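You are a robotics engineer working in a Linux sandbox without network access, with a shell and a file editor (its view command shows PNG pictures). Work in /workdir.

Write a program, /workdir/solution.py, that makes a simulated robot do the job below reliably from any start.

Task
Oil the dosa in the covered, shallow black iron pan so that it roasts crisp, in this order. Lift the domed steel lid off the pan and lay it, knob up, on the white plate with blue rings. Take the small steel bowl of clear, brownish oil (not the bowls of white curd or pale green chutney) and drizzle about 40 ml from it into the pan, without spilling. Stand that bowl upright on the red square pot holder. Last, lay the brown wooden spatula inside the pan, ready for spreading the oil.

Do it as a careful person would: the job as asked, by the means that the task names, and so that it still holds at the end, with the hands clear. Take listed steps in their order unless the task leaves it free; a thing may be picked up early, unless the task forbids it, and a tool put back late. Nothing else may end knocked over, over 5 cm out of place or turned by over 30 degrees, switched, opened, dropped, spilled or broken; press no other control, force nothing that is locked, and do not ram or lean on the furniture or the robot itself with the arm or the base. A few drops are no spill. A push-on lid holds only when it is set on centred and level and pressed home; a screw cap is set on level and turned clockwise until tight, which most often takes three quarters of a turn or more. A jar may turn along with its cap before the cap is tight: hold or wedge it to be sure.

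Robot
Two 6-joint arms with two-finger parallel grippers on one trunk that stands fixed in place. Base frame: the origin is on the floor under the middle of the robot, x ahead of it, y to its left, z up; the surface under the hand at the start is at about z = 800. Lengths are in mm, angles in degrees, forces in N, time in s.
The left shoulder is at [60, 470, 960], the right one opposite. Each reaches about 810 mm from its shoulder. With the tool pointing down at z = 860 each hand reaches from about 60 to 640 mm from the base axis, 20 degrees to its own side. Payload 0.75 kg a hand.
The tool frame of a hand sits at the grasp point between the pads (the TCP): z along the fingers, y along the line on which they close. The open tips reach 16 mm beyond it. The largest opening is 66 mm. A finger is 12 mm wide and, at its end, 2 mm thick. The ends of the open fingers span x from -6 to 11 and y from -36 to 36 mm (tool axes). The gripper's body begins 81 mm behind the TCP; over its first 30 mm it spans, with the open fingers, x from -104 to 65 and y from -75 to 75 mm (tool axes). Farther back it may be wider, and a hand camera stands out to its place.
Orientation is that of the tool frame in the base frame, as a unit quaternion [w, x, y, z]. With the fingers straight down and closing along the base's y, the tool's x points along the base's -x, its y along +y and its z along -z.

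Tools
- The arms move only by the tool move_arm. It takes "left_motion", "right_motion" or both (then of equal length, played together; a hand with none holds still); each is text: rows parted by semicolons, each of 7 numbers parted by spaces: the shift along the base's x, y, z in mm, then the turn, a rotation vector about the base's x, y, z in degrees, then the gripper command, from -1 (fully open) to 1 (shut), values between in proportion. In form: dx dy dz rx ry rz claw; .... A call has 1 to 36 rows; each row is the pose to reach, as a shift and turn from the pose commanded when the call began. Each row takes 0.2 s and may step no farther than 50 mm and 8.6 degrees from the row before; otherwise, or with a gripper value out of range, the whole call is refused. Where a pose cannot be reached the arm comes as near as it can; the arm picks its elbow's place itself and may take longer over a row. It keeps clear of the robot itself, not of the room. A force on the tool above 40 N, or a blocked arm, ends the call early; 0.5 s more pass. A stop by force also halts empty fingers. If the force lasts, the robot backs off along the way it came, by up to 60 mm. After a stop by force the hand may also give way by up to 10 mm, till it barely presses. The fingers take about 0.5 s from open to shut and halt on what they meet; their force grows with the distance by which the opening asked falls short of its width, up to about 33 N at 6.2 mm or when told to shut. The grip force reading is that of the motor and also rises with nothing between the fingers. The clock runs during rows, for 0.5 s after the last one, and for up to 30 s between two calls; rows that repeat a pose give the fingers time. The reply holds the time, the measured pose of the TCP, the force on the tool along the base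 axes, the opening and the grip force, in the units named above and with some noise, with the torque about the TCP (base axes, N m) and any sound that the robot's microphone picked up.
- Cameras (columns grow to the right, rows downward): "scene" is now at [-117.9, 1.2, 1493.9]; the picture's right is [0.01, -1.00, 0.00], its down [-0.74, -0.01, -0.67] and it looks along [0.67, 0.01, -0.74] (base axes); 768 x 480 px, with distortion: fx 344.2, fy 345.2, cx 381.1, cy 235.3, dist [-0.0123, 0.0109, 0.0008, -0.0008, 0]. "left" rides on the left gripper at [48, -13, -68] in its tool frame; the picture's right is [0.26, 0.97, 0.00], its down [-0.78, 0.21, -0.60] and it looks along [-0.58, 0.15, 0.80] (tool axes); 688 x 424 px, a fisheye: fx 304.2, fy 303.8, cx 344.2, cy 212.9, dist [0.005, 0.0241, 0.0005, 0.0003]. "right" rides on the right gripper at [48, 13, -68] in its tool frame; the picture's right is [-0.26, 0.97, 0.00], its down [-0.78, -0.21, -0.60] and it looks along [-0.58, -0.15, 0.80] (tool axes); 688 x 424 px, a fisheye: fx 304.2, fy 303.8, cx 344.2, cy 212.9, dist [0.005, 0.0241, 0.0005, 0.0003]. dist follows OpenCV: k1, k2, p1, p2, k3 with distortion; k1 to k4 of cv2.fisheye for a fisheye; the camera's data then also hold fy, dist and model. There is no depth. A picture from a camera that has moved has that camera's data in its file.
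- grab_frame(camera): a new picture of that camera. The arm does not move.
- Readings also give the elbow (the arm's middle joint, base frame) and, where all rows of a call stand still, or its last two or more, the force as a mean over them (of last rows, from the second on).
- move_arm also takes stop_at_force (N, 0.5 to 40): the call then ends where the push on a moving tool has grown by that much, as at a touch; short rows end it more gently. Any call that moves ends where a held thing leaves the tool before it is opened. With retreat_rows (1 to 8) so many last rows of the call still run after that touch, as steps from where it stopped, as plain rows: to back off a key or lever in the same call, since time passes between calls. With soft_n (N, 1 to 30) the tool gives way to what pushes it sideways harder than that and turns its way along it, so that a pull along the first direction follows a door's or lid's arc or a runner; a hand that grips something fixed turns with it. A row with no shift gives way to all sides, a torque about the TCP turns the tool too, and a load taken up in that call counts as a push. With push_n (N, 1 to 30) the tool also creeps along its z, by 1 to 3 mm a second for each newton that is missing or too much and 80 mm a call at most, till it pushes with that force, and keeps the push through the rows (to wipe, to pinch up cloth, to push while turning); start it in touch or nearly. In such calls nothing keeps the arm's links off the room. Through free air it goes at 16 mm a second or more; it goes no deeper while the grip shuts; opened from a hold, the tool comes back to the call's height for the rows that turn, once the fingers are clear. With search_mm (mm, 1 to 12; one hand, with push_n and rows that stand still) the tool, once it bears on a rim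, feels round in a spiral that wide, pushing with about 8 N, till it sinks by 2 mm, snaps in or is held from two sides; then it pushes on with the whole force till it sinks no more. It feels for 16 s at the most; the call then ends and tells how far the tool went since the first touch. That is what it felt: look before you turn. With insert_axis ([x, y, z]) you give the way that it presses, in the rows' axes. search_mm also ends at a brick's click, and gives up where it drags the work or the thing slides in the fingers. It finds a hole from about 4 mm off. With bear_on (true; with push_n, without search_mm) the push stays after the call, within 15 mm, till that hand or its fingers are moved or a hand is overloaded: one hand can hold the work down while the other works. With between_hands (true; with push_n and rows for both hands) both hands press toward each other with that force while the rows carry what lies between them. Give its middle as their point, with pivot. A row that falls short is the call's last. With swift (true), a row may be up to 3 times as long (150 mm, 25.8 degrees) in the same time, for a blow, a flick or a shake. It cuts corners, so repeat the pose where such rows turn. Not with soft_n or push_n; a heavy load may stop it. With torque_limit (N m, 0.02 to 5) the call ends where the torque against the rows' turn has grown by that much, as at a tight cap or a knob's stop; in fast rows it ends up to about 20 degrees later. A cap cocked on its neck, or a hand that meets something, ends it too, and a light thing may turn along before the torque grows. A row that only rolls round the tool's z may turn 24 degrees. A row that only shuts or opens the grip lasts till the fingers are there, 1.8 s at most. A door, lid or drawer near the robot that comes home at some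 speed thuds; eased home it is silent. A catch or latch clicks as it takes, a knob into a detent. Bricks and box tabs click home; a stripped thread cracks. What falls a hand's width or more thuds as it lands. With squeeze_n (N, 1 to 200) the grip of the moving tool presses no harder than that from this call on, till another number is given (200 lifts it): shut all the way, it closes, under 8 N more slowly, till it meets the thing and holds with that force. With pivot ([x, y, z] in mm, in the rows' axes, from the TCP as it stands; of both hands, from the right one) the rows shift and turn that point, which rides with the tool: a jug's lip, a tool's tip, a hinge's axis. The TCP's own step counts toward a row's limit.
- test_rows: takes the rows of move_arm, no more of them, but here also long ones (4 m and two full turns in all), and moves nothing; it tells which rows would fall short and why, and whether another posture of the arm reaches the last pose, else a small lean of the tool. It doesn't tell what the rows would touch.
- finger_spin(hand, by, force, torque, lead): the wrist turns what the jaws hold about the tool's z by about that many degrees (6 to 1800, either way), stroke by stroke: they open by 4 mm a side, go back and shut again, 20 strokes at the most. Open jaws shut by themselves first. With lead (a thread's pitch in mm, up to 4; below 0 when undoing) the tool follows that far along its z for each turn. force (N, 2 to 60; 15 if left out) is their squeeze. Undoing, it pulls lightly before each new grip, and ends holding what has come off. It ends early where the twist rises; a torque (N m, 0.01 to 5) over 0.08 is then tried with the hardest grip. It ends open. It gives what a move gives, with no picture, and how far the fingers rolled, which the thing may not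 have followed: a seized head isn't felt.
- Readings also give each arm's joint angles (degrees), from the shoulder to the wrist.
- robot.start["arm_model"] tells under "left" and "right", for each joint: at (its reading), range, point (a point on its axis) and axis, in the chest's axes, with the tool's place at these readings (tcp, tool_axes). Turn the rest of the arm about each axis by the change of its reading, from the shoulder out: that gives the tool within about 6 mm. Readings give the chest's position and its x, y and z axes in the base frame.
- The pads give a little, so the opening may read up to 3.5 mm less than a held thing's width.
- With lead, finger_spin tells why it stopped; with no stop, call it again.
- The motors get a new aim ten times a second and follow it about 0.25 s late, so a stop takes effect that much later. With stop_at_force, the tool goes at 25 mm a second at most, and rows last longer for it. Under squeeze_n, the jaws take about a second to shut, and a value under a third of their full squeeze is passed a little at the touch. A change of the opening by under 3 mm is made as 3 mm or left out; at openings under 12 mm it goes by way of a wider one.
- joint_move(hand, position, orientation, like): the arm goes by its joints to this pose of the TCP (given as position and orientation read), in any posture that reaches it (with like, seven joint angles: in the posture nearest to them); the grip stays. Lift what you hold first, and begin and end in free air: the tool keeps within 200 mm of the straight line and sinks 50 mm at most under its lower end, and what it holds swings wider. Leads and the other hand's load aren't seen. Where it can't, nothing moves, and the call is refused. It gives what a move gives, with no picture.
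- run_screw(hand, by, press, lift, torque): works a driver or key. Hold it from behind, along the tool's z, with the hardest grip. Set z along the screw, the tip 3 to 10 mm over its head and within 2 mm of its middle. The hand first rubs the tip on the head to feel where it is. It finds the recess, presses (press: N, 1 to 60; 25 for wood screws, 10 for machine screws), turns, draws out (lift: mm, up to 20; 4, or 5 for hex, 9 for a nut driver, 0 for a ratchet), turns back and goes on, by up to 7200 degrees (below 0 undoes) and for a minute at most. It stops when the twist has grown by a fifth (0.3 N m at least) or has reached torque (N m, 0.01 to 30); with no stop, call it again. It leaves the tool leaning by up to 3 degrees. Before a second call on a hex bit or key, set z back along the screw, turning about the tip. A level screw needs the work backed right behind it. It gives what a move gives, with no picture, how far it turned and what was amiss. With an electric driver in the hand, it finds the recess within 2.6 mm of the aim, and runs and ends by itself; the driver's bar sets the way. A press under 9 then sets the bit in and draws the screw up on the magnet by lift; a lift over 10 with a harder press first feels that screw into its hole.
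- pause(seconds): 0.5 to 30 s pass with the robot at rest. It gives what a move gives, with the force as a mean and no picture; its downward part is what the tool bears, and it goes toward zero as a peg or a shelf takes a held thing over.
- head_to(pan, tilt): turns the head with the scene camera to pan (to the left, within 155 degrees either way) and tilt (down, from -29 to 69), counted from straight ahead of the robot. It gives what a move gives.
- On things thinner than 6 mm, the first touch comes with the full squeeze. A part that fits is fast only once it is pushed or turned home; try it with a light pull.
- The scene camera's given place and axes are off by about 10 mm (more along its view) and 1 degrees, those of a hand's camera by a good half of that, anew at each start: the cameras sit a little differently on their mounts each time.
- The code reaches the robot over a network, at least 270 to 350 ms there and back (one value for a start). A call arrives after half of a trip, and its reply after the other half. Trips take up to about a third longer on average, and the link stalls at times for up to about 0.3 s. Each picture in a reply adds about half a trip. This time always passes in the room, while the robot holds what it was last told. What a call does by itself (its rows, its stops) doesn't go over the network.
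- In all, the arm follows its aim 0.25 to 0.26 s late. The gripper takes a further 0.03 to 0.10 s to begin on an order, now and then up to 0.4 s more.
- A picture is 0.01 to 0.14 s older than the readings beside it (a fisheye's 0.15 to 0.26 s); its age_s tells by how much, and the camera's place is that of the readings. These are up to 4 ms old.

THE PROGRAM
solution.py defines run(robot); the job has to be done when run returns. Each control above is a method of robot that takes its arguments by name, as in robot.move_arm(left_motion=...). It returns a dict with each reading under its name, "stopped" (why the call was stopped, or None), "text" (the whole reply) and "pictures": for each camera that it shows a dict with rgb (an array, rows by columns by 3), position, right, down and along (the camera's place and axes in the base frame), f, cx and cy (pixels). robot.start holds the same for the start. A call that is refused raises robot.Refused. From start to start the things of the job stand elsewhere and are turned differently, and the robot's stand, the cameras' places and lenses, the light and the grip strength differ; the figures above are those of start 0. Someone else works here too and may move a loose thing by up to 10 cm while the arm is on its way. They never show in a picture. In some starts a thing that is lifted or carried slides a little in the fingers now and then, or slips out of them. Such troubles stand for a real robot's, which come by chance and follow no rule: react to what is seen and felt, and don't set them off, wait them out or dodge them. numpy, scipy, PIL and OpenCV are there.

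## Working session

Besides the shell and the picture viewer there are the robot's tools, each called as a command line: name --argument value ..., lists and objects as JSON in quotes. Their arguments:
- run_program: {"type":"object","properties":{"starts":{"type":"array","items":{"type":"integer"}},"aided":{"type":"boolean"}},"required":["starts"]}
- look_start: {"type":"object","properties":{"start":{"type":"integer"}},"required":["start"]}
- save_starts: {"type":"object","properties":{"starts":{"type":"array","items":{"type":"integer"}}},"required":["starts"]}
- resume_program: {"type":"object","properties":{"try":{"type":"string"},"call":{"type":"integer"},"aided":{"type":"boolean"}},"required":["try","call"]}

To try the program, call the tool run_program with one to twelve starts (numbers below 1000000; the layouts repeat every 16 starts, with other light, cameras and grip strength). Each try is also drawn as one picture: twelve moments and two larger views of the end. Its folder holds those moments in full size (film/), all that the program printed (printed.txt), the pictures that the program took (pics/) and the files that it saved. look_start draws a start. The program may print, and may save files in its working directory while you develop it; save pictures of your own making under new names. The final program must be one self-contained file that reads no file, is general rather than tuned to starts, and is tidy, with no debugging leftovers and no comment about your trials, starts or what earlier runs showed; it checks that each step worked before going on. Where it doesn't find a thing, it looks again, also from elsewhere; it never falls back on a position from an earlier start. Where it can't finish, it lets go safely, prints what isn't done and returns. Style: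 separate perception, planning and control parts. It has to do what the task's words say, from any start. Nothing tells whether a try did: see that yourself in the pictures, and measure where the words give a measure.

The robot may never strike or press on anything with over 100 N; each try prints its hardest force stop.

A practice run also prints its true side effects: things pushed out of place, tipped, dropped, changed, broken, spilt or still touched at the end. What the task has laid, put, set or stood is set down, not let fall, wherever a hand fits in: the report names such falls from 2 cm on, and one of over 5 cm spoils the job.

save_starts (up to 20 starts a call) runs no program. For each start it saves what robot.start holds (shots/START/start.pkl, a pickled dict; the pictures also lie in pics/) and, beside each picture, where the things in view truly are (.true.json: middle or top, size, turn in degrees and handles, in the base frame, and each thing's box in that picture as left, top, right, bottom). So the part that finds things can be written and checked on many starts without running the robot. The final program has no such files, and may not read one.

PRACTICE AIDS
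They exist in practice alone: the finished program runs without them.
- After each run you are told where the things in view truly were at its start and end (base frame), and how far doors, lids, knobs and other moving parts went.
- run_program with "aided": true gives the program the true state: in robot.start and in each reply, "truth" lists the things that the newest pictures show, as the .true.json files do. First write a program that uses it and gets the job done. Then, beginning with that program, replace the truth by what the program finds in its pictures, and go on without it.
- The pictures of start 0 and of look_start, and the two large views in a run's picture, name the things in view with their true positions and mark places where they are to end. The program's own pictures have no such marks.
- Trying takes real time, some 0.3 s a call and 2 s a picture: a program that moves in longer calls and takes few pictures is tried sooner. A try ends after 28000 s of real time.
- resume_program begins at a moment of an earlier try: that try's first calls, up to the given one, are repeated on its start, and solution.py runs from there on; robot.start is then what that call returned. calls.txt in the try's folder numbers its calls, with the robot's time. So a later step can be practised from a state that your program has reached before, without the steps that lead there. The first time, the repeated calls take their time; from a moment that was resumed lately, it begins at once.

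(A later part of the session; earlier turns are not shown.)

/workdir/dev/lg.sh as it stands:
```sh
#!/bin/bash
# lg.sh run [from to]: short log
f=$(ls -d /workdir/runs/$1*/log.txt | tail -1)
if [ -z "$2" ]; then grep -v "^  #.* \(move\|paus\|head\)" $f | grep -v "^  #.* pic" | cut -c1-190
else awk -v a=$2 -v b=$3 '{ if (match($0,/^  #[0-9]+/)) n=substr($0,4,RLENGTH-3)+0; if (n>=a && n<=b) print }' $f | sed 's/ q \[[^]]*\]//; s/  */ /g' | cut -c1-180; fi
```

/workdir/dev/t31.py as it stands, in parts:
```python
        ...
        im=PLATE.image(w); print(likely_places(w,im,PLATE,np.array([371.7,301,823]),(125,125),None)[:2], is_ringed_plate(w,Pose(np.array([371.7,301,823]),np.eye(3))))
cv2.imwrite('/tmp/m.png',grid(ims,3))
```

```bash
cd /workdir; dev/lg.sh 015_start24 | cut -c1-150 | head -36; grep -n "located spatula" runs/015_start24/log.txt | head -1; awk '/located spatula/{f=1} f{print; n++} n>24{exit}' runs/015_start24/log.txt | sed 's/  */ /g' | cut -c1-170; echo; dev/lg.sh 015_start18 | cut -c1-150 | head -44
```

```text
mount left [-5.9 -0.6 12.7] 1.0
mount right [-4.3  1.8  3.3] 0.99
located plate <[371.7 301.  823. ] tilt [-0.   0.1] sup 1.00 yaw 0>
located lid <[391.7 -10.  824. ] tilt [0.1 0.1] sup 0.98 yaw 0>
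sighted lid <[392.  -17.1 828.8] tilt [0.5 3. ] sup 0.92 yaw 0>
homing lid's knob <[397.1  -6.5 882.8] tilt [ 0.5 -0.5] sup 0.85 yaw 0>
followed lid <[392.4 -10.1 824. ] tilt [0.  0.1] sup 1.00 yaw 0>
followed plate <[370.8 301.4 823. ] tilt [-0. -0.] sup 1.00 yaw 0>
followed plate <[371.6 300.1 823. ] tilt [-0. -0.] sup 1.00 yaw 0>
lies lid's knob <[361.  286.1 880.5] tilt [0. 0.] sup 0.83 yaw 0> 18.34
located pot holder <[ 452.8 -380.4  807. ] tilt [-0.1  0.1] sup 0.91 yaw 85>
located pan with the dosa <[394.7  -9.7 806. ] tilt [ 0.  -0.1] sup 0.90 yaw 0>
located oil bowl <[ 675.  -170.9  861. ] tilt [-0.1  0. ] sup 0.75 yaw 0>
sighted oil bowl <[ 684.6 -163.3  868.5] tilt [-3.   0.9] sup 0.95 yaw 0>
homing oil bowl <[ 682.7 -164.2  861.3] tilt [0.2 0.9] sup 0.99 yaw 0>
homing oil bowl <[ 685.  -163.6  861.5] tilt [ 0.1 -0.1] sup 0.87 yaw 0>
followed pan with the dosa <[394.8 -10.  806. ] tilt [-0. -0.] sup 0.95 yaw 0>
gauge <[389.9  17.9 912.3] tilt [-3.  -0.8] sup 0.82 yaw 0> off [ 0.5 -7.  13.6] read [-0.2 -0.1] depth 20.31 [-2.2 -0.4] 1.0
followed pan with the dosa <[394.8 -10.  806. ] tilt [-0. -0.] sup 0.98 yaw 0>
gauge <[388.7  14.1 909.3] tilt [-2.8 -0.7] sup 0.85 yaw 0> off [ 0.7 -6.9 13.6] read [-0.1  0.2] depth 22.2 [-1.9 -0.3] 1.0
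POUR asked 29.2 reached 29.1 poured 10.3 bias -1.01
followed pan with the dosa <[394.9  -9.7 806. ] tilt [-0. -0.] sup 0.95 yaw 0>
gauge <[388.8  15.6 911.4] tilt [-3.1 -1.6] sup 0.79 yaw 0> off [ 0.7 -6.1 14. ] read [-0.3 -0.2] depth 27.53 [-2.2 -0.4] 1.0
POUR asked 34.62 reached 34.9 poured 39.35 bias -1.4
followed pot holder <[ 448.4 -377.3  807. ] tilt [0. 0.] sup 0.76 yaw 84>
followed pot holder <[ 450.1 -375.7  807. ] tilt [-0.1 -0. ] sup 0.80 yaw 86>
followed pot holder <[ 452.8 -377.2  807. ] tilt [-0.   0.1] sup 0.82 yaw 83>
lies oil bowl <[ 459.6 -369.9  873. ] tilt [-0.1  0.1] sup 0.80 yaw 0> 12.52
followed pan with the dosa <[390.4  -5.9 806. ] tilt [-0.1  0. ] sup 0.86 yaw 0>
located spatula <[ 270.7 -357.   807. ] tilt [-0. -0.] sup 0.65 yaw 66>
sighted spatula <[ 254.6 -362.8  815.1] tilt [-0.  -2.6] sup 0.99 yaw 67>
homing spatula <[ 258.  -367.1  810.4] tilt [0.8 0.5] sup 0.97 yaw 67>
homing spatula <[ 263.6 -360.9  810.8] tilt [1.  1.5] sup 0.99 yaw 67>
TROUBLE the right arm was stopped: stopped in row 2 (right hand): the force on the tool passed its limit at 58 N (the readings are from after the stop
followed pan with the dosa <[391.2  -5.8 806. ] tilt [-0.1 -0. ] sup 0.87 yaw 0>
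located spatula <[ 271.1 -356.9  807. ] tilt [-0.  0.] sup 0.64 yaw 66>
172:located spatula <[ 270.7 -357.   807. ] tilt [-0. -0.] sup 0.65 yaw 66>
located spatula <[ 270.7 -357. 807. ] tilt [-0. -0.] sup 0.65 yaw 66>
 #143 move r 15 t 299.6 [231.1, -445.3, 991.9] hd 65.4 lean 18.3 yz -2.2 F [0.9, 1.8, 4.9] w 66.0 0.1 q [-12, -42, 140, 18, 76, -81] 
 #144 pic right ('steel oil', [466.0, -370.0, 841.0], 1) ('wooden sp', [272.0, -348.0, 807.0], 0)
sighted spatula <[ 254.6 -362.8 815.1] tilt [-0. -2.6] sup 0.99 yaw 67>
 #145 pic scene ('steel oil', [466.0, -370.0, 841.0], 1) ('wooden sp', [272.0, -348.0, 807.0], 0)
 #146 move r 3 t 303.2 [230.3, -444.7, 990.8] hd 65.5 lean 18.3 yz -2.0 F [0.6, -2.9, 4.9] w 40.0 0.2 q [-12, -42, 140, 18, 76, -81] 
 #147 move r 9 t 305.8 [239.0, -406.4, 894.1] hd 67.1 lean 19.7 yz -2.1 F [0.0, -2.4, 7.6] w 40.0 0.0 q [2, -31, 154, 23, 48, -80] 
 #148 pic right ('steel oil', [466.0, -370.0, 841.0], 1) ('wooden sp', [272.0, -348.0, 807.0], 0)
homing spatula <[ 258. -367.1 810.4] tilt [0.8 0.5] sup 0.97 yaw 67>
 #149 move r 6 t 309.1 [258.7, -361.5, 852.6] hd 67.3 lean 19.8 yz -2.3 F [-10.2, -4.9, 3.9] w 40.0 0.0 q [17, -16, 154, 28, 30, -74] 
 #150 pic right ('steel oil', [466.0, -370.0, 841.0], 1) ('wooden sp', [272.0, -348.0, 807.0], 0)
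homing spatula <[ 263.6 -360.9 810.8] tilt [1. 1.5] sup 0.99 yaw 67>
 #151 move r 5 t 312.0 [266.6, -355.4, 836.9] hd 67.1 lean 20.2 yz -2.4 F [-8.5, -5.1, 4.7] w 40.0 0.0 q [18, -11, 154, 33, 25, -79] 
 #152 move r 3 t 313.4 [268.5, -354.3, 827.4] hd 67.4 lean 20.2 yz -2.5 F [3.0, -1.6, 6.9] w 40.0 0.0 q [18, -8, 154, 38, 23, -84] 
 #153 move r 3 t 314.9 [268.1, -354.3, 824.0] hd 67.3 lean 20.3 yz -2.5 F [2.6, -0.4, 7.7] w 40.0 0.0 q [18, -7, 155, 40, 22, -86] 
 #154 move r 3 t 316.3 [268.4, -354.4, 821.1] hd 67.3 lean 20.3 yz -2.5 F [3.4, -0.9, 6.5] w 40.0 0.1 q [18, -6, 155, 41, 21, -88] 
 #155 move r 3 t 317.7 [268.3, -354.2, 818.1] hd 67.6 lean 20.5 yz -2.7 F [1.5, -3.5, 14.4] w 40.0 0.5 q [18, -5, 155, 43, 20, -90] 
 #156 move r 3 t 319.1 [268.6, -354.5, 818.0] hd 67.8 lean 20.9 yz -2.8 F [-7.5, -14.2, 33.2] w 40.5 2.0 q [17, -5, 155, 45, 20, -93] 
 #157 move r 3 t 320.2 [268.3, -354.4, 818.2] hd 68.0 lean 21.0 yz -3.0 F [-1.9, -4.9, 7.2] w 40.5 1.2 q [17, -6, 156, 45, 20, -92] stopped in row 2 (right hand): the for
TROUBLE the right arm was stopped: stopped in row 2 (right hand): the force on the tool passed its limit at 58 N (the readings are from after the stop); the commanded pos
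 #158 move r 10 t 323.1 [268.2, -354.6, 868.2] hd 68.0 lean 21.0 yz -3.2 F [-0.6, 1.4, -11.9] w 40.0 0.1 q [17, -18, 152, 26, 33, -72] stops so far: 1, the hardest at 58 
 #159 move r 15 t 326.9 [308.1, -458.6, 1117.9] hd -0.4 lean 22.3 yz -0.6 F [-7.5, -2.5, -10.2] w 66.0 0.1 q [5, -34, 113, -2, 80, 5] stops so far: 1, the hardest at 58 N
 #160 pic scene ('steel oil', [466.0, -370.0, 841.0], 1) ('wooden sp', [272.0, -348.0, 807.0], 0)
followed pan with the dosa <[391.2 -5.8 806. ] tilt [-0.1 -0. ] sup 0.87 yaw 0>
 #161 pic scene ('steel oil', [466.0, -370.0, 841.0], 1) ('wooden sp', [272.0, -348.0, 807.0], 0)

mount left [-2.1  3.7 -5.6] 1.0
mount right [-9.3 -7.8 10.3] 1.0
located plate <[492.1 416.4 823. ] tilt [ 0.  -0.3] sup 1.00 yaw 0>
located lid <[445.8  10.  824. ] tilt [ 0.  -0.1] sup 0.97 yaw 0>
sighted lid <[449.7   1.3 822.6] tilt [0.6 0.1] sup 0.95 yaw 0>
homing lid's knob <[451.2   0.2 879.5] tilt [ 0.6 -0.5] sup 0.87 yaw 0>
followed lid <[446.1   9.9 824. ] tilt [-0.  -0.1] sup 0.96 yaw 0>
followed plate <[491.6 415.9 823. ] tilt [ 0.  -0.1] sup 1.00 yaw 0>
followed plate <[492.2 416.7 823. ] tilt [ 0.  -0.3] sup 1.00 yaw 0>
lies lid's knob <[490.6 420.3 880.5] tilt [-0. -0.] sup 0.86 yaw 0> 4.18
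located pot holder <[ 477.4 -304.7  807. ] tilt [-0.2  0.1] sup 0.86 yaw 53>
located pan with the dosa <[447.9  10.1 806. ] tilt [-0.1 -0.2] sup 0.77 yaw 0>
located oil bowl <[ 737.5 -154.3  861. ] tilt [-0.2  0. ] sup 0.76 yaw 0>
sighted oil bowl <[ 729.1 -163.6  862.7] tilt [ 0.3 -1. ] sup 0.99 yaw 0>
homing oil bowl <[ 741.  -171.5  863.1] tilt [-0.7  0.1] sup 0.96 yaw 0>
homing oil bowl <[ 741.2 -172.2  863.6] tilt [-0.8  0.2] sup 1.00 yaw 0>
homing oil bowl <[ 741.6 -171.7  862.3] tilt [0.2 0. ] sup 0.83 yaw 0>
followed pan with the dosa <[446.3  11.3 806. ] tilt [-0.  -0.1] sup 0.79 yaw 0>
gauge <[431.2  25.2 894.7] tilt [ 0.1 -8. ] sup 0.82 yaw 0> off [-7.6  6.9 -2.3] read [ 0.1 -0.3] depth 21.66 [-0.9 -0.1] 1.0
gauge <[432.1  25.4 896.7] tilt [-1.3 -0.7] sup 0.78 yaw 0> off [-6.4  6.7 -0.6] read [ 0.2 -0. ] depth 20.94 [0. 0.] 1.0
followed pan with the dosa <[446.   10.9 806. ] tilt [-0.  -0.1] sup 0.73 yaw 0>
gauge <[430.9  25.1 896.9] tilt [-1.9 -0.7] sup 0.75 yaw 0> off [-6.8  6.7 -0.1] read [0.2 0.2] depth 22.56 [-0. -0.] 1.0
POUR asked 29.85 reached 29.93 poured 8.86 bias -1.46
followed pan with the dosa <[446.4  11.  806. ] tilt [-0.  -0.1] sup 0.75 yaw 0>
gauge <[431.2  24.2 896.2] tilt [-1.8 -0.8] sup 0.77 yaw 0> off [-6.8  7.1  0.1] read [-0.   0.2] depth 26.24 [0.3 0. ] 1.0
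POUR asked 34.01 reached 33.89 poured 28.93 bias -1.64
followed pan with the dosa <[446.3  11.1 806. ] tilt [-0.  -0.1] sup 0.73 yaw 0>
gauge <[431.7  25.6 897.9] tilt [-2.  -0.9] sup 0.75 yaw 0> off [-6.6  6.9  0.1] read [-0.3  0.1] depth 27.98 [0. 0.] 1.0
POUR asked 35.85 reached 35.77 poured 38.37 bias -1.85
followed pot holder <[ 471.3 -305.1  807. ] tilt [0. 0.] sup 0.81 yaw 53>
followed pot holder <[ 485.1 -302.4  807. ] tilt [ 0. -0.] sup 0.98 yaw 56>
followed pot holder <[ 490.2 -304.3  807. ] tilt [-0.  0.] sup 0.85 yaw 55>
sighted oil bowl <[ 471.3 -312.   871.9] tilt [-0.1 -1.6] sup 0.74 yaw 0>
homing oil bowl <[ 482.4 -320.6  875.9] tilt [-0.7  0.1] sup 0.86 yaw 0>
homing oil bowl <[ 482.3 -320.6  875.6] tilt [-0.6  0.1] sup 0.86 yaw 0>
homing oil bowl <[ 482.8 -320.2  875.1] tilt [-0.3 -0.1] sup 0.65 yaw 0>
followed pot holder <[ 486.3 -297.8  807. ] tilt [ 0. -0.] sup 0.93 yaw 56>
followed pot holder <[ 489.4 -300.6  807. ] tilt [ 0.1 -0. ] sup 0.76 yaw 55>
sighted oil bowl <[ 484.  -319.3  869.3] tilt [ 0.8 -0. ] sup 0.85 yaw 0>
homing oil bowl <[ 496.6 -323.5  875.7] tilt [-0.5  0. ] sup 0.84 yaw 0>
homing oil bowl <[ 496.5 -323.4  875.6] tilt [-0.5  0.1] sup 0.86 yaw 0>
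homing oil bowl <[ 496.9 -323.5  875. ] tilt [-0.1 -0.2] sup 0.66 yaw 0>
followed pot holder <[ 481.8 -295.6  807. ] tilt [ 0. -0.] sup 0.84 yaw 53>
followed pot holder <[ 481.7 -295.   807. ] tilt [ 0. -0.] sup 0.91 yaw 53>
```

```bash
cd /workdir; awk '/followed pot holder/{f=1} f{print; n++} n>42{exit}' runs/015_start18/log.txt | sed 's/ q \[[^]]*\]//; s/  */ /g; s/(.wooden.*//; s/stops so far.*//' | cut -c1-150; cat > dev/crop.py <<'E'
import sys,cv2,numpy as np,glob,os
# crop.py cols scale x0 y0 x1 y1 files...
cols,sc=int(sys.argv[1]),float(sys.argv[2]); x0,y0,x1,y1=map(int,sys.argv[3:7]); ims=[]
for f in sys.argv[7:]:
    im=cv2.resize(cv2.imread(f)[y0:y1,x0:x1],None,fx=sc,fy=sc,interpolation=cv2.INTER_CUBIC)
    cv2.putText(im,f.split('/')[-2][-9:]+' '+os.path.basename(f)[:4],(3,14),0,0.5,(0,255,255),1); ims.append(im)
while len(ims)%cols: ims.append(ims[0]*0)
cv2.imwrite('/tmp/m.png',np.vstack([np.hstack(ims[i:i+cols]) for i in range(0,len(ims),cols)]))
E
python3 dev/crop.py 4 4 455 200 565 300 $(ls runs/015_start18/v*scene.png | sed -n '6p;13,20p') $(ls runs/015_start24/v*scene.png | sed -n '12,14p')
```

```text
followed pot holder <[ 471.3 -305.1 807. ] tilt [0. 0.] sup 0.81 yaw 53>
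 #122 move r 6 t 271.8 [397.6, -2.9, 892.5] hd 84.5 lean 44.2 yz -9.4 F [13.7, 15.6, -9.8] w 4.6 22.8 
 #123 move r 6 t 273.9 [398.3, -26.9, 893.2] hd 83.3 lean 43.9 yz -9.3 F [13.5, 14.5, -8.7] w 4.6 22.9 
 #124 move r 6 t 276.0 [401.2, -48.8, 893.8] hd 81.3 lean 43.8 yz -9.4 F [14.2, 13.4, -8.0] w 4.6 23.1 
 #125 move r 6 t 278.0 [405.9, -73.6, 894.1] hd 79.2 lean 44.1 yz -9.5 F [13.5, 12.6, -8.2] w 4.6 23.3 
 #126 move r 5 t 280.0 [408.0, -95.2, 893.4] hd 77.1 lean 44.0 yz -9.4 F [12.4, 10.2, -9.4] w 4.6 22.8 
 #127 move r 6 t 282.0 [410.9, -116.1, 894.8] hd 75.0 lean 43.8 yz -9.3 F [14.5, 11.0, -8.4] w 4.6 23.1 
 #128 move r 6 t 284.2 [415.8, -139.3, 893.5] hd 72.7 lean 44.2 yz -9.4 F [14.4, 10.7, -9.1] w 4.6 22.8 
 #129 move r 6 t 286.2 [418.9, -164.6, 893.2] hd 70.0 lean 44.1 yz -8.9 F [14.9, 9.4, -8.2] w 4.6 22.9 
 #130 move r 5 t 288.1 [422.4, -184.7, 894.9] hd 68.0 lean 43.7 yz -9.5 F [14.3, 9.1, -8.4] w 4.6 22.4 
 #131 move r 6 t 290.2 [425.8, -207.5, 893.1] hd 64.8 lean 44.1 yz -9.0 F [13.3, 7.5, -10.1] w 4.6 22.8 
 #132 move r 6 t 292.2 [430.2, -229.6, 893.8] hd 62.3 lean 44.2 yz -9.4 F [14.6, 8.4, -7.8] w 4.6 22.8 
 #133 move r 6 t 294.3 [434.7, -252.5, 892.4] hd 59.5 lean 43.9 yz -8.8 F [13.6, 6.1, -8.6] w 4.6 23.0 
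 #134 move r 6 t 296.6 [437.7, -273.3, 892.8] hd 56.4 lean 44.0 yz -8.8 F [14.5, 5.1, -9.5] w 4.6 23.2 
 #135 move r 6 t 298.6 [442.5, -298.3, 894.2] hd 53.5 lean 43.8 yz -9.1 F [15.4, 5.4, -8.1] w 4.6 23.1 
 #136 move r 2 t 299.9 [442.2, -295.8, 894.8] hd 53.2 lean 44.5 yz -9.2 F [4.8, -0.7, 2.9] w 4.6 23.2 
 #137 pic scene ('steel oil', [473.0, -317.0, 867.0], 2) 
followed pot holder <[ 485.1 -302.4 807. ] tilt [ 0. -0.] sup 0.98 yaw 56>
 #138 move r 5 t 303.0 [442.6, -295.8, 874.6] hd 53.3 lean 44.6 yz -9.3 F [1.0, 1.1, 3.7] w 4.6 22.4 
 #139 move r 3 t 304.4 [442.8, -295.8, 871.3] hd 53.2 lean 44.7 yz -9.4 F [1.2, 1.2, 3.9] w 4.6 23.5 
 #140 move r 3 t 305.9 [443.8, -295.8, 870.0] hd 52.9 lean 45.0 yz -9.7 F [-2.9, -0.1, 7.7] w 4.6 23.1 
 #141 move r 3 t 307.4 [445.0, -295.2, 869.7] hd 53.1 lean 45.4 yz -10.0 F [-2.3, 0.7, 9.9] w 4.6 23.2 
 #142 move r 3 t 308.8 [446.2, -294.5, 869.8] hd 53.0 lean 45.9 yz -10.2 F [-1.4, 0.4, 12.2] w 4.4 23.1 
 #143 move r 2 t 310.1 [443.7, -294.2, 869.1] hd 53.6 lean 45.3 yz -9.9 F [-1.2, 1.9, 5.4] w 4.6 23.2 
 #144 move r 3 t 312.6 [445.1, -294.5, 870.1] hd 53.4 lean 45.7 yz -10.2 F [1.5, 1.2, 1.2] w 38.6 0.0 
 #145 move r 10 t 315.4 [442.4, -297.2, 911.6] hd 53.5 lean 44.0 yz -9.5 F [0.6, 0.4, -9.0] w 38.6 0.0 
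 #146 move r 14 t 319.1 [305.7, -458.4, 1129.0] hd 0.4 lean 20.7 yz -0.4 F [2.4, 1.9, -8.8] w 65.9 0.0 
 #147 pic scene ('steel oil', [478.0, -314.0, 841.0], 1) 
 #148 pic scene ('steel oil', [478.0, -314.0, 841.0], 1) 
followed pot holder <[ 490.2 -304.3 807. ] tilt [-0. 0.] sup 0.85 yaw 55>
 #149 move r 8 t 323.8 [348.4, -380.1, 1025.7] hd 34.8 lean 26.1 yz 0.7 F [-0.1, -2.1, 7.6] w 65.9 0.1 
 #150 pic right ('steel oil', [478.0, -314.0, 841.0], 1) 
sighted oil bowl <[ 471.3 -312. 871.9] tilt [-0.1 -1.6] sup 0.74 yaw 0>
 #151 move r 3 t 326.6 [348.1, -378.8, 1024.5] hd 34.8 lean 26.0 yz 0.8 F [-2.3, -2.0, 4.2] w 40.1 0.1 
 #152 move r 11 t 329.7 [408.3, -328.8, 937.8] hd 53.5 lean 47.4 yz 0.7 F [-0.6, 2.2, 5.3] w 40.1 0.1 
 #153 pic right ('steel oil', [478.0, -314.0, 841.0], 1) 
homing oil bowl <[ 482.4 -320.6 875.9] tilt [-0.7 0.1] sup 0.86 yaw 0>
 #154 move r 2 t 332.1 [415.2, -332.1, 939.7] hd 52.3 lean 47.3 yz 1.2 F [-8.4, -2.2, 1.6] w 40.1 0.1 
 #155 pic right ('steel oil', [478.0, -314.0, 841.0], 1) 
homing oil bowl <[ 482.3 -320.6 875.6] tilt [-0.6 0.1] sup 0.86 yaw 0>
 #156 move r 5 t 335.2 [435.9, -302.5, 902.4] hd 52.9 lean 47.2 yz 1.0 F [-12.6, -4.0, 3.4] w 40.1 0.1 
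 #157 pic right ('steel oil', [478.0, -314.0, 841.0], 1) 
homing oil bowl <[ 482.8 -320.2 875.1] tilt [-0.3 -0.1] sup 0.65 yaw 0>
```

View /tmp/m.png

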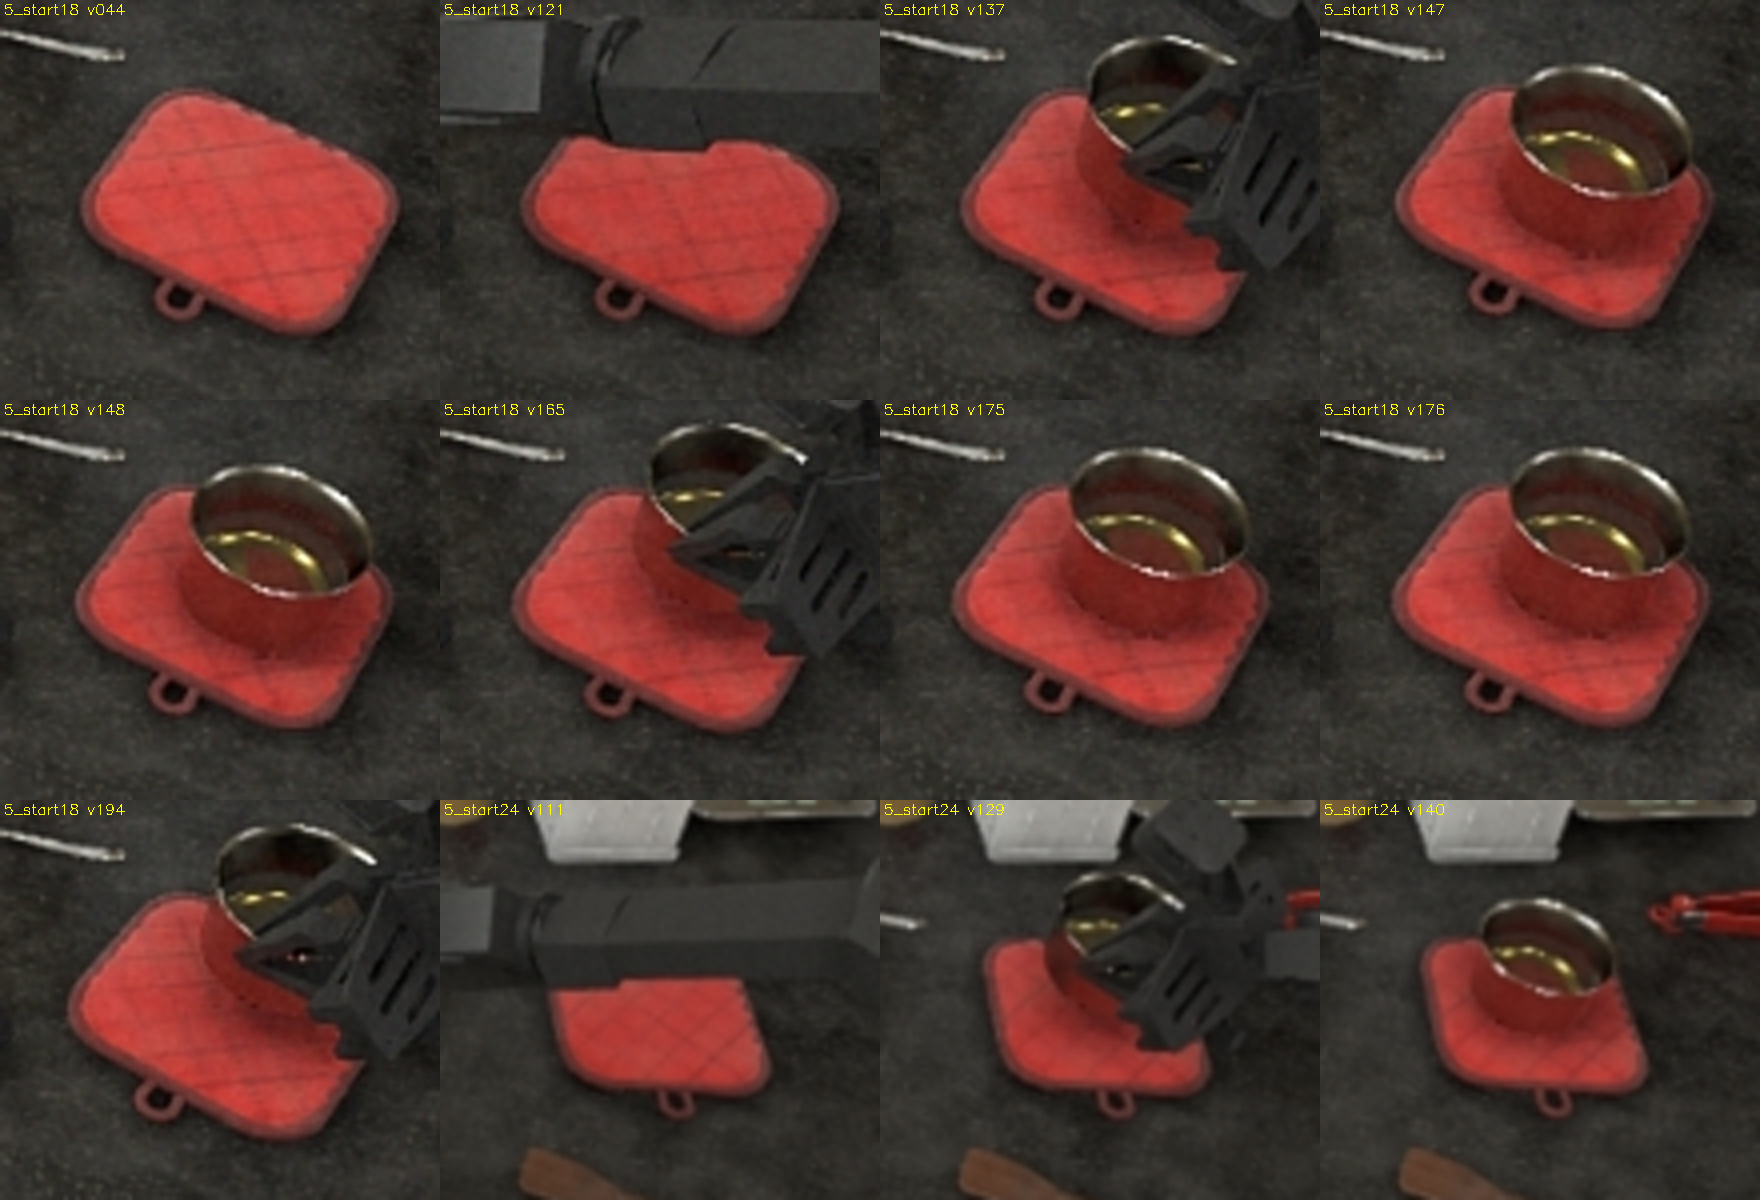

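```bash
cd /workdir && wc -l src/*.py dev/*.py && cat src/1_geometry.py
```

```text
   207 src/1_geometry.py
   159 src/2a_fit.py
   229 src/2b_things.py
   101 src/2c_oil.py
    67 src/3a_arm.py
   168 src/3b_poses.py
   231 src/4_control.py
   347 src/5_job.py
    90 dev/base.py
     8 dev/crop.py
    42 dev/devlog.py
    30 dev/e1.py
     6 dev/e10.py
    13 dev/e2.py
    18 dev/e3.py
    46 dev/e4.py
    16 dev/e5.py
    21 dev/e6.py
    36 dev/e7.py
    16 dev/e8.py
    29 dev/e9.py
    31 dev/io_.py
    12 dev/mont.py
    24 dev/mounts.py
  1496 dev/sol.py
     8 dev/t1.py
    17 dev/t10.py
    12 dev/t11.py
    20 dev/t12.py
    11 dev/t13.py
    15 dev/t14.py
    15 dev/t15.py
    10 dev/t16.py
    14 dev/t2.py
    11 dev/t20.py
    20 dev/t21.py
    20 dev/t22.py
    15 dev/t23.py
    53 dev/t24.py
    43 dev/t25.py
    18 dev/t26.py
     9 dev/t27.py
    20 dev/t3.py
    19 dev/t30.py
    16 dev/t31.py
    18 dev/t32.py
    17 dev/t33.py
    48 dev/t4.py
    25 dev/t5.py
    15 dev/t6.py
    13 dev/t7.py
     9 dev/t8.py
    17 dev/t9.py
    16 dev/t_hyst.py
    20 dev/t_ik.py
    20 dev/unwrap.py
  4027 total
"""Oil the dosa: lid onto the plate, 40 ml of oil into the pan, bowl onto the pot holder,
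spatula into the pan. Lengths are in mm, angles in degrees, places in the base frame."""
import copy
from itertools import islice
from typing import Callable, NamedTuple

import cv2
import numpy as np
from scipy.ndimage import map_coordinates, uniform_filter1d
from scipy.optimize import brentq, least_squares
from scipy.spatial.transform import Rotation

# --------------------------------------------------------------------------------------
# Geometry
# --------------------------------------------------------------------------------------
UP = np.array([0.0, 0.0, 1.0])
RED, GREEN, BLUE = range(3)


def unit(v):
    v = np.asarray(v, float)
    return v / (np.linalg.norm(v, axis=-1, keepdims=True) + 1e-12)


def turn(vector):
    """Rotation matrix of a rotation vector in degrees."""
    return Rotation.from_rotvec(np.radians(vector)).as_matrix()


def turn_vector(matrix):
    return np.degrees(Rotation.from_matrix(matrix).as_rotvec())


def angle_between(a, b):
    return float(np.degrees(np.arccos(np.clip(unit(a) @ unit(b), -1, 1))))


def toward(heading):
    """Level unit vector of a heading, counted from the base's x to the left."""
    return np.array([np.cos(np.radians(heading)), np.sin(np.radians(heading)), 0.0])


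def swing(start, end):
    """The smallest rotation that takes one direction to another."""
    return turn(unit(np.cross(start, end)) * angle_between(start, end))


def heading_of(v):
    return float(np.degrees(np.arctan2(v[1], v[0])))


def wrap(angle):
    return (angle + 180) % 360 - 180


def at_height(point, z):
    return np.array([point[0], point[1], z], float)


def apart(a, b):
    """The distance between two points, seen from above."""
    return float(np.hypot(a[0] - b[0], a[1] - b[1]))


def box(xs, ys, zs):
    return np.array([(x, y, z) for x in xs for y in ys for z in zs], float)


def tool_axes(heading, lean):
    """Fingers leaning from straight down toward a heading, closing along a level line."""
    return turn([0, 0, heading]) @ turn([0, -lean, 0]) @ np.diag([-1.0, 1.0, -1.0])


def ring(centre, radius, axis=UP, count=72):
    """Points of a circle and the outward direction at each."""
    axis = unit(axis)
    a = unit(np.cross([0.0, 1.0, 0.0], axis))
    t = np.linspace(0, 2 * np.pi, count, endpoint=False)[:, None]
    outward = np.cos(t) * a + np.sin(t) * np.cross(axis, a)
    return np.asarray(centre, float) + radius * outward, outward


class Pose(NamedTuple):
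    """A frame: its origin and its axes as columns."""
    p: np.ndarray
    R: np.ndarray

    def out(self, local):
        return self.p + np.asarray(local, float) @ self.R.T

    def into(self, point):
        return (np.asarray(point, float) - self.p) @ self.R

    def shifted(self, by):
        return Pose(self.p + np.asarray(by, float), self.R)

    def turned(self, vector, about):
        R = turn(vector)
        return Pose(about + R @ (self.p - about), R @ self.R)

    def then(self, other):
        return Pose(self.out(other.p), self.R @ other.R)

    def inverse(self):
        return Pose(-self.p @ self.R, self.R.T)


def square_axes(columns):
    u, _, vt = np.linalg.svd(np.array(columns, float).T)
    return u @ vt


class View:
    """A picture with its lens and its camera's pose."""

    def __init__(self, picture):
        self.rgb = np.asarray(picture["rgb"], np.float32)
        self.pose = Pose(np.array(picture["position"], float),
                         square_axes([picture["right"], picture["down"], picture["along"]]))
        self.focal = np.array([picture["f"], picture.get("fy", picture["f"])])
        self.middle = np.array([picture["cx"], picture["cy"]])
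        self.dist = np.r_[np.ravel(picture.get("dist", [])), np.zeros(5)][:5]
        self.fisheye = picture.get("model") == "fisheye"
        self.blurs = {}
        self.hidden = np.zeros(self.rgb.shape[:2], bool)

    def seen_from(self, pose):
        other = copy.copy(self)
        other.pose = pose
        return other

    def project(self, points):
        x, y, z = np.moveaxis(self.pose.into(points), -1, 0)
        k = self.dist
        if self.fisheye:
            r = np.hypot(x, y) + 1e-9
            t = np.arctan2(r, z)
            gain = t * np.polyval([k[3], k[2], k[1], k[0], 1], t * t) / r
            u, v = x * gain, y * gain
        else:
            a, b = x / np.maximum(z, 1e-3), y / np.maximum(z, 1e-3)
            r2 = np.minimum(a * a + b * b, 9.0)
            gain = np.polyval([k[4], k[1], k[0], 1], r2)
            u = a * gain + 2 * k[2] * a * b + k[3] * (r2 + 2 * a * a)
            v = b * gain + k[2] * (r2 + 2 * b * b) + 2 * k[3] * a * b
        return np.stack([u, v], -1) * self.focal + self.middle

    def rays(self, pixels):
        """Unit directions, in the base frame, in which pixels look."""
        pixels = np.asarray(pixels, float)
        aim = flat = (pixels - self.middle) / self.focal
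        for _ in range(8):
            r = np.linalg.norm(flat, axis=-1, keepdims=True) + 1e-9
            local = (np.concatenate([flat * np.sin(r) / r, np.cos(r)], -1) if self.fisheye
                     else np.concatenate([flat, np.ones_like(r)], -1))
            flat = flat + aim - (self.project(self.pose.out(local)) - self.middle) / self.focal
        return unit(local @ self.pose.R.T)

    def on_level(self, pixels, z):
        """Where pixels meet the level plane at a height."""
        rays = self.rays(pixels)
        return self.pose.p + rays * ((z - self.pose.p[2]) / np.minimum(rays[..., 2:], -1e-3))

    def colours(self, points):
        pixels = self.project(points)
        return np.stack([self.sample(self.rgb[..., k], pixels) for k in range(3)], -1)

    def sample(self, image, pixels, order=1):
        return map_coordinates(image, [pixels[..., 1], pixels[..., 0]], order=order,
                               mode="nearest", prefilter=False)

    def shows(self, pixels):
        """Which pixels lie in the picture and are not covered by the hand's own fingers."""
        rows, cols = self.hidden.shape
        u, v = np.round(np.moveaxis(np.clip(pixels, -9, 9999), -1, 0)).astype(int)
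        inside = (u >= 2) & (u < cols - 2) & (v >= 2) & (v < rows - 2)
        return inside & ~self.hidden[np.clip(v, 0, rows - 1), np.clip(u, 0, cols - 1)]

    def blurred(self, blur):
        if blur not in self.blurs:
            self.blurs[blur] = cv2.GaussianBlur(self.rgb, (0, 0), blur) + 12
        return self.blurs[blur]

    def shade(self, blur=0.8):
        """Logarithmic brightness, so that an edge's strength does not depend on exposure."""
        return np.log(self.blurred(blur) @ np.full(3, 1 / 3, np.float32))

    def tint(self, more, less, blur=0.9):
        """Logarithmic ratio of two colour channels."""
        return np.log(self.blurred(blur)[..., more] / self.blurred(blur)[..., less])

    def typical(self, image, points, share=0.5):
        """A quantile of an image over those points that the picture shows."""
        pixels = self.project(points)
        values = self.sample(image, pixels)[self.shows(pixels)]
        return float(np.quantile(values, share)) if values.size else np.nan

    def without(self, *bodies):
        """The same view with the convex hulls of some sets of points hidden."""
        other = copy.copy(self)
        mask = self.hidden.astype(np.uint8)
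        for points in bodies:
            cv2.fillConvexPoly(mask, cv2.convexHull(self.project(points).astype(np.int32)), 1)
        other.hidden = mask > 0
        return other
```

```bash
cd /workdir && cat src/2a_fit.py
```

```text
# --------------------------------------------------------------------------------------
# Perception: fitting outlines to edges
# --------------------------------------------------------------------------------------
def outline_pixels(view, points, tangents, light_side):
    """Pixels of an outline and its unit normals in the picture, pointing to the light side."""
    pixels = view.project(points)
    along = unit(view.project(points + 0.2 * tangents) - pixels)
    normals = np.stack([-along[..., 1], along[..., 0]], -1)
    side = np.sum((view.project(points + 0.2 * light_side) - pixels) * normals, -1)
    return pixels, normals * np.where(side < 0, -1, 1)[..., None]


def nearest_edges(view, image, pixels, normals, reach):
    """The steepest rise of the image within reach along each normal, and its steepness."""
    steps = np.arange(-reach - 1, reach + 1.01, 0.5)
    probes = pixels[:, None] + normals[:, None] * steps[None, :, None]
    profile = view.sample(image, probes)
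    slope = (profile[:, 2:] - profile[:, :-2]) * view.shows(probes[:, 1:-1])
    steps = steps[1:-1]
    best = np.argmax((slope * (1 - 0.4 * (steps / (reach + 1)) ** 2))[:, 1:-1], 1) + 1
    rows = np.arange(len(best))
    before, peak, after = (slope[rows, best + k] for k in (-1, 0, 1))
    fine = np.clip(0.5 * (before - after) / np.minimum(before - 2 * peak + after, -1e-6), -1, 1)
    return pixels + normals * (steps[best] + 0.5 * fine)[:, None], peak


def fit_outline(view, image, model, guess, spread, reaches, contrast=0.04):
    """Fits model(x) -> (points, tangents, light_side) to the edges of an image.

    spread is how far each parameter is expected to lie from zero. Returns the parameters
    and the share of the visible outline that lies on an edge."""
    x = np.array(guess, float)
    support = 0.0
    for reach in reaches:
        pixels, normals = outline_pixels(view, *model(x))
        edges, steepness = nearest_edges(view, image, pixels, normals, reach)
        visible = view.shows(pixels)
        weight = np.clip(steepness / contrast - 0.3, 0, 1) * visible

        def misfit(y):
            return np.sum((view.project(model(y)[0]) - edges) * normals, 1)

        for _ in range(3):
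            w = weight / np.sqrt(1 + (misfit(x) / max(0.5, reach / 3)) ** 2)
            x = least_squares(lambda y: np.r_[w * misfit(y), y / spread], x, method="lm",
                              x_scale=spread, max_nfev=40).x
        support = np.sum(weight * (np.abs(misfit(x)) < 1.2)) / max(visible.sum(), 0.4 * len(edges))
    return x, float(support)


def shift_scores(view, image, outline, shifts, contrast=0.04):
    """For each shift of an outline, how much of it then lies on edges (at most 1)."""
    points, tangents, light_side = outline
    normals = outline_pixels(view, points, tangents, light_side)[1]
    slope_v, slope_u = np.gradient(image)
    scores = []
    for chunk in np.array_split(shifts, 1 + len(shifts) // 4000):
        pixels = view.project(points[None] + chunk[:, None])
        rise = (view.sample(slope_u, pixels, 0) * normals[:, 0]
                + view.sample(slope_v, pixels, 0) * normals[:, 1])
        visible = view.shows(pixels)
        scores.append(np.sum(np.tanh(rise / contrast) * visible, 1)
                      / np.maximum(visible.sum(1), 0.7 * len(points)))
    return np.concatenate(scores)


def peaks(places, scores, count, gap):
    """Indices of the best-scoring places that lie apart from each other."""
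    scores, found = np.array(scores, float), []
    while len(found) < count and np.isfinite(scores.max()):
        found.append(int(np.argmax(scores)))
        scores[np.linalg.norm(places - places[found[-1]], axis=1) < gap] = -np.inf
    return found


def shift_grid(reach, step, axes=np.eye(3)):
    """All shifts up to reach in steps of step along three axes (columns)."""
    lines = [s * np.arange(-round(r / s), round(r / s) + 1) for r, s in zip(reach, step)]
    return np.stack(np.meshgrid(*lines), -1).reshape(-1, 3) @ axes.T


class Found(NamedTuple):
    """A thing's place, with the share of its outline that was found in the picture."""
    centre: np.ndarray
    axis: np.ndarray
    support: float
    yaw: float = 0.0
    thing: "Thing" = None

    @property
    def pose(self):
        return Pose(self.centre, swing(UP, self.axis) @ turn([0, 0, self.yaw]))


# --------------------------------------------------------------------------------------
# Perception: where a hand's camera sits, told by the fingers' edges in its picture
# --------------------------------------------------------------------------------------
FULL_OPENING = 66.0
STATED_MOUNT = {
    hand: Pose(np.array([47.6, 12.65 * s, -68.0]),
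               square_axes([[-0.2562 * s, 0.9666, 0.0], [-0.7756, -0.2054 * s, -0.5969],
                            [-0.5769, -0.1533 * s, 0.8023]]))
    for hand, s in (("left", -1), ("right", 1))}
# Straight edges of one finger in tool axes, y counted outward from its gripping face.
FINGER_EDGES = (((8.2, 0, 16), (-1.8, 0, 16), 8),
                ((-1.8, 0, 16), (-23.6, 6.1, -45), 20),
                ((8.2, 1.9, 16), (13.8, 14.15, -12), 16))
FINGER_HULL = ((9, -1, 17), (-3, -1, 17), (9, 3, 17), (-25, 5, -45), (-37, 8, -75), (15, 16, -12),
               (25, 0, -35), (25, 32, -35), (-25, 40, -45), (25, 40, -60), (13, 5, -75))


def on_finger(point, side, opening):
    return np.asarray(point, float) * [1, side, 1] + [0, side * opening / 2, 0]


def finger_outline(opening):
    points, tangents, light_side = [], [], []
    for side in (1, -1):
        for start, end, count in FINGER_EDGES:
            a, b = on_finger(start, side, opening), on_finger(end, side, opening)
            edge = a + np.linspace(0.12, 0.9, count)[:, None] * (b - a)
            points.append(edge)
            tangents.append(np.tile(unit(b - a), (count, 1)))
            light_side.append(unit(edge - on_finger((3, 4, -10), side, opening)))
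    return np.vstack(points), np.vstack(tangents), np.vstack(light_side)


def finger_mask(view, mount, opening):
    """The pixels that a hand's own fingers and the lens's dark corners cover."""
    mask = np.zeros(view.hidden.shape, np.uint8)
    share = np.linspace(0, 1, 8)[:, None, None, None]
    for side in (1, -1):
        corners = on_finger(FINGER_HULL, side, opening)
        points = (corners[None, :, None] * share + corners[None, None] * (1 - share)).reshape(-1, 3)
        pixels = view.seen_from(mount).project(points)
        cv2.fillConvexPoly(mask, cv2.convexHull(pixels.astype(np.int32)), 1)
    v, u = np.indices(mask.shape)
    return (mask > 0) | (np.hypot(u - view.middle[0], v - view.middle[1]) > 335)


def measure_mount(view, hand, opening):
    """The camera's true pose in the tool frame, and how well the fingers' edges fit it."""
    stated = STATED_MOUNT[hand]
    local = view.seen_from(stated)
    points, tangents, light_side = outline = finger_outline(opening)
    shifts = shift_grid([16, 16, 32], [0.8, 0.8, 2.0], stated.R)
    scores = shift_scores(local, view.shade(2.0), outline, shifts, 0.05)

    def model(x):
        R = turn(x[3:])
        return (points - stated.p + x[:3]) @ R.T + stated.p, tangents @ R.T, light_side @ R.T

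    spread = np.array([9, 9, 9, 0.8, 0.8, 0.8])
    x, support = max((fit_outline(local, view.shade(), model, np.r_[shifts[i], 0, 0, 0], spread,
                                  (6, 3, 2, 1.5)) for i in peaks(shifts, scores, 4, 3.0)),
                     key=lambda fit: fit[1])
    return Pose(stated.p - x[:3], turn(x[3:]).T @ stated.R), support
```

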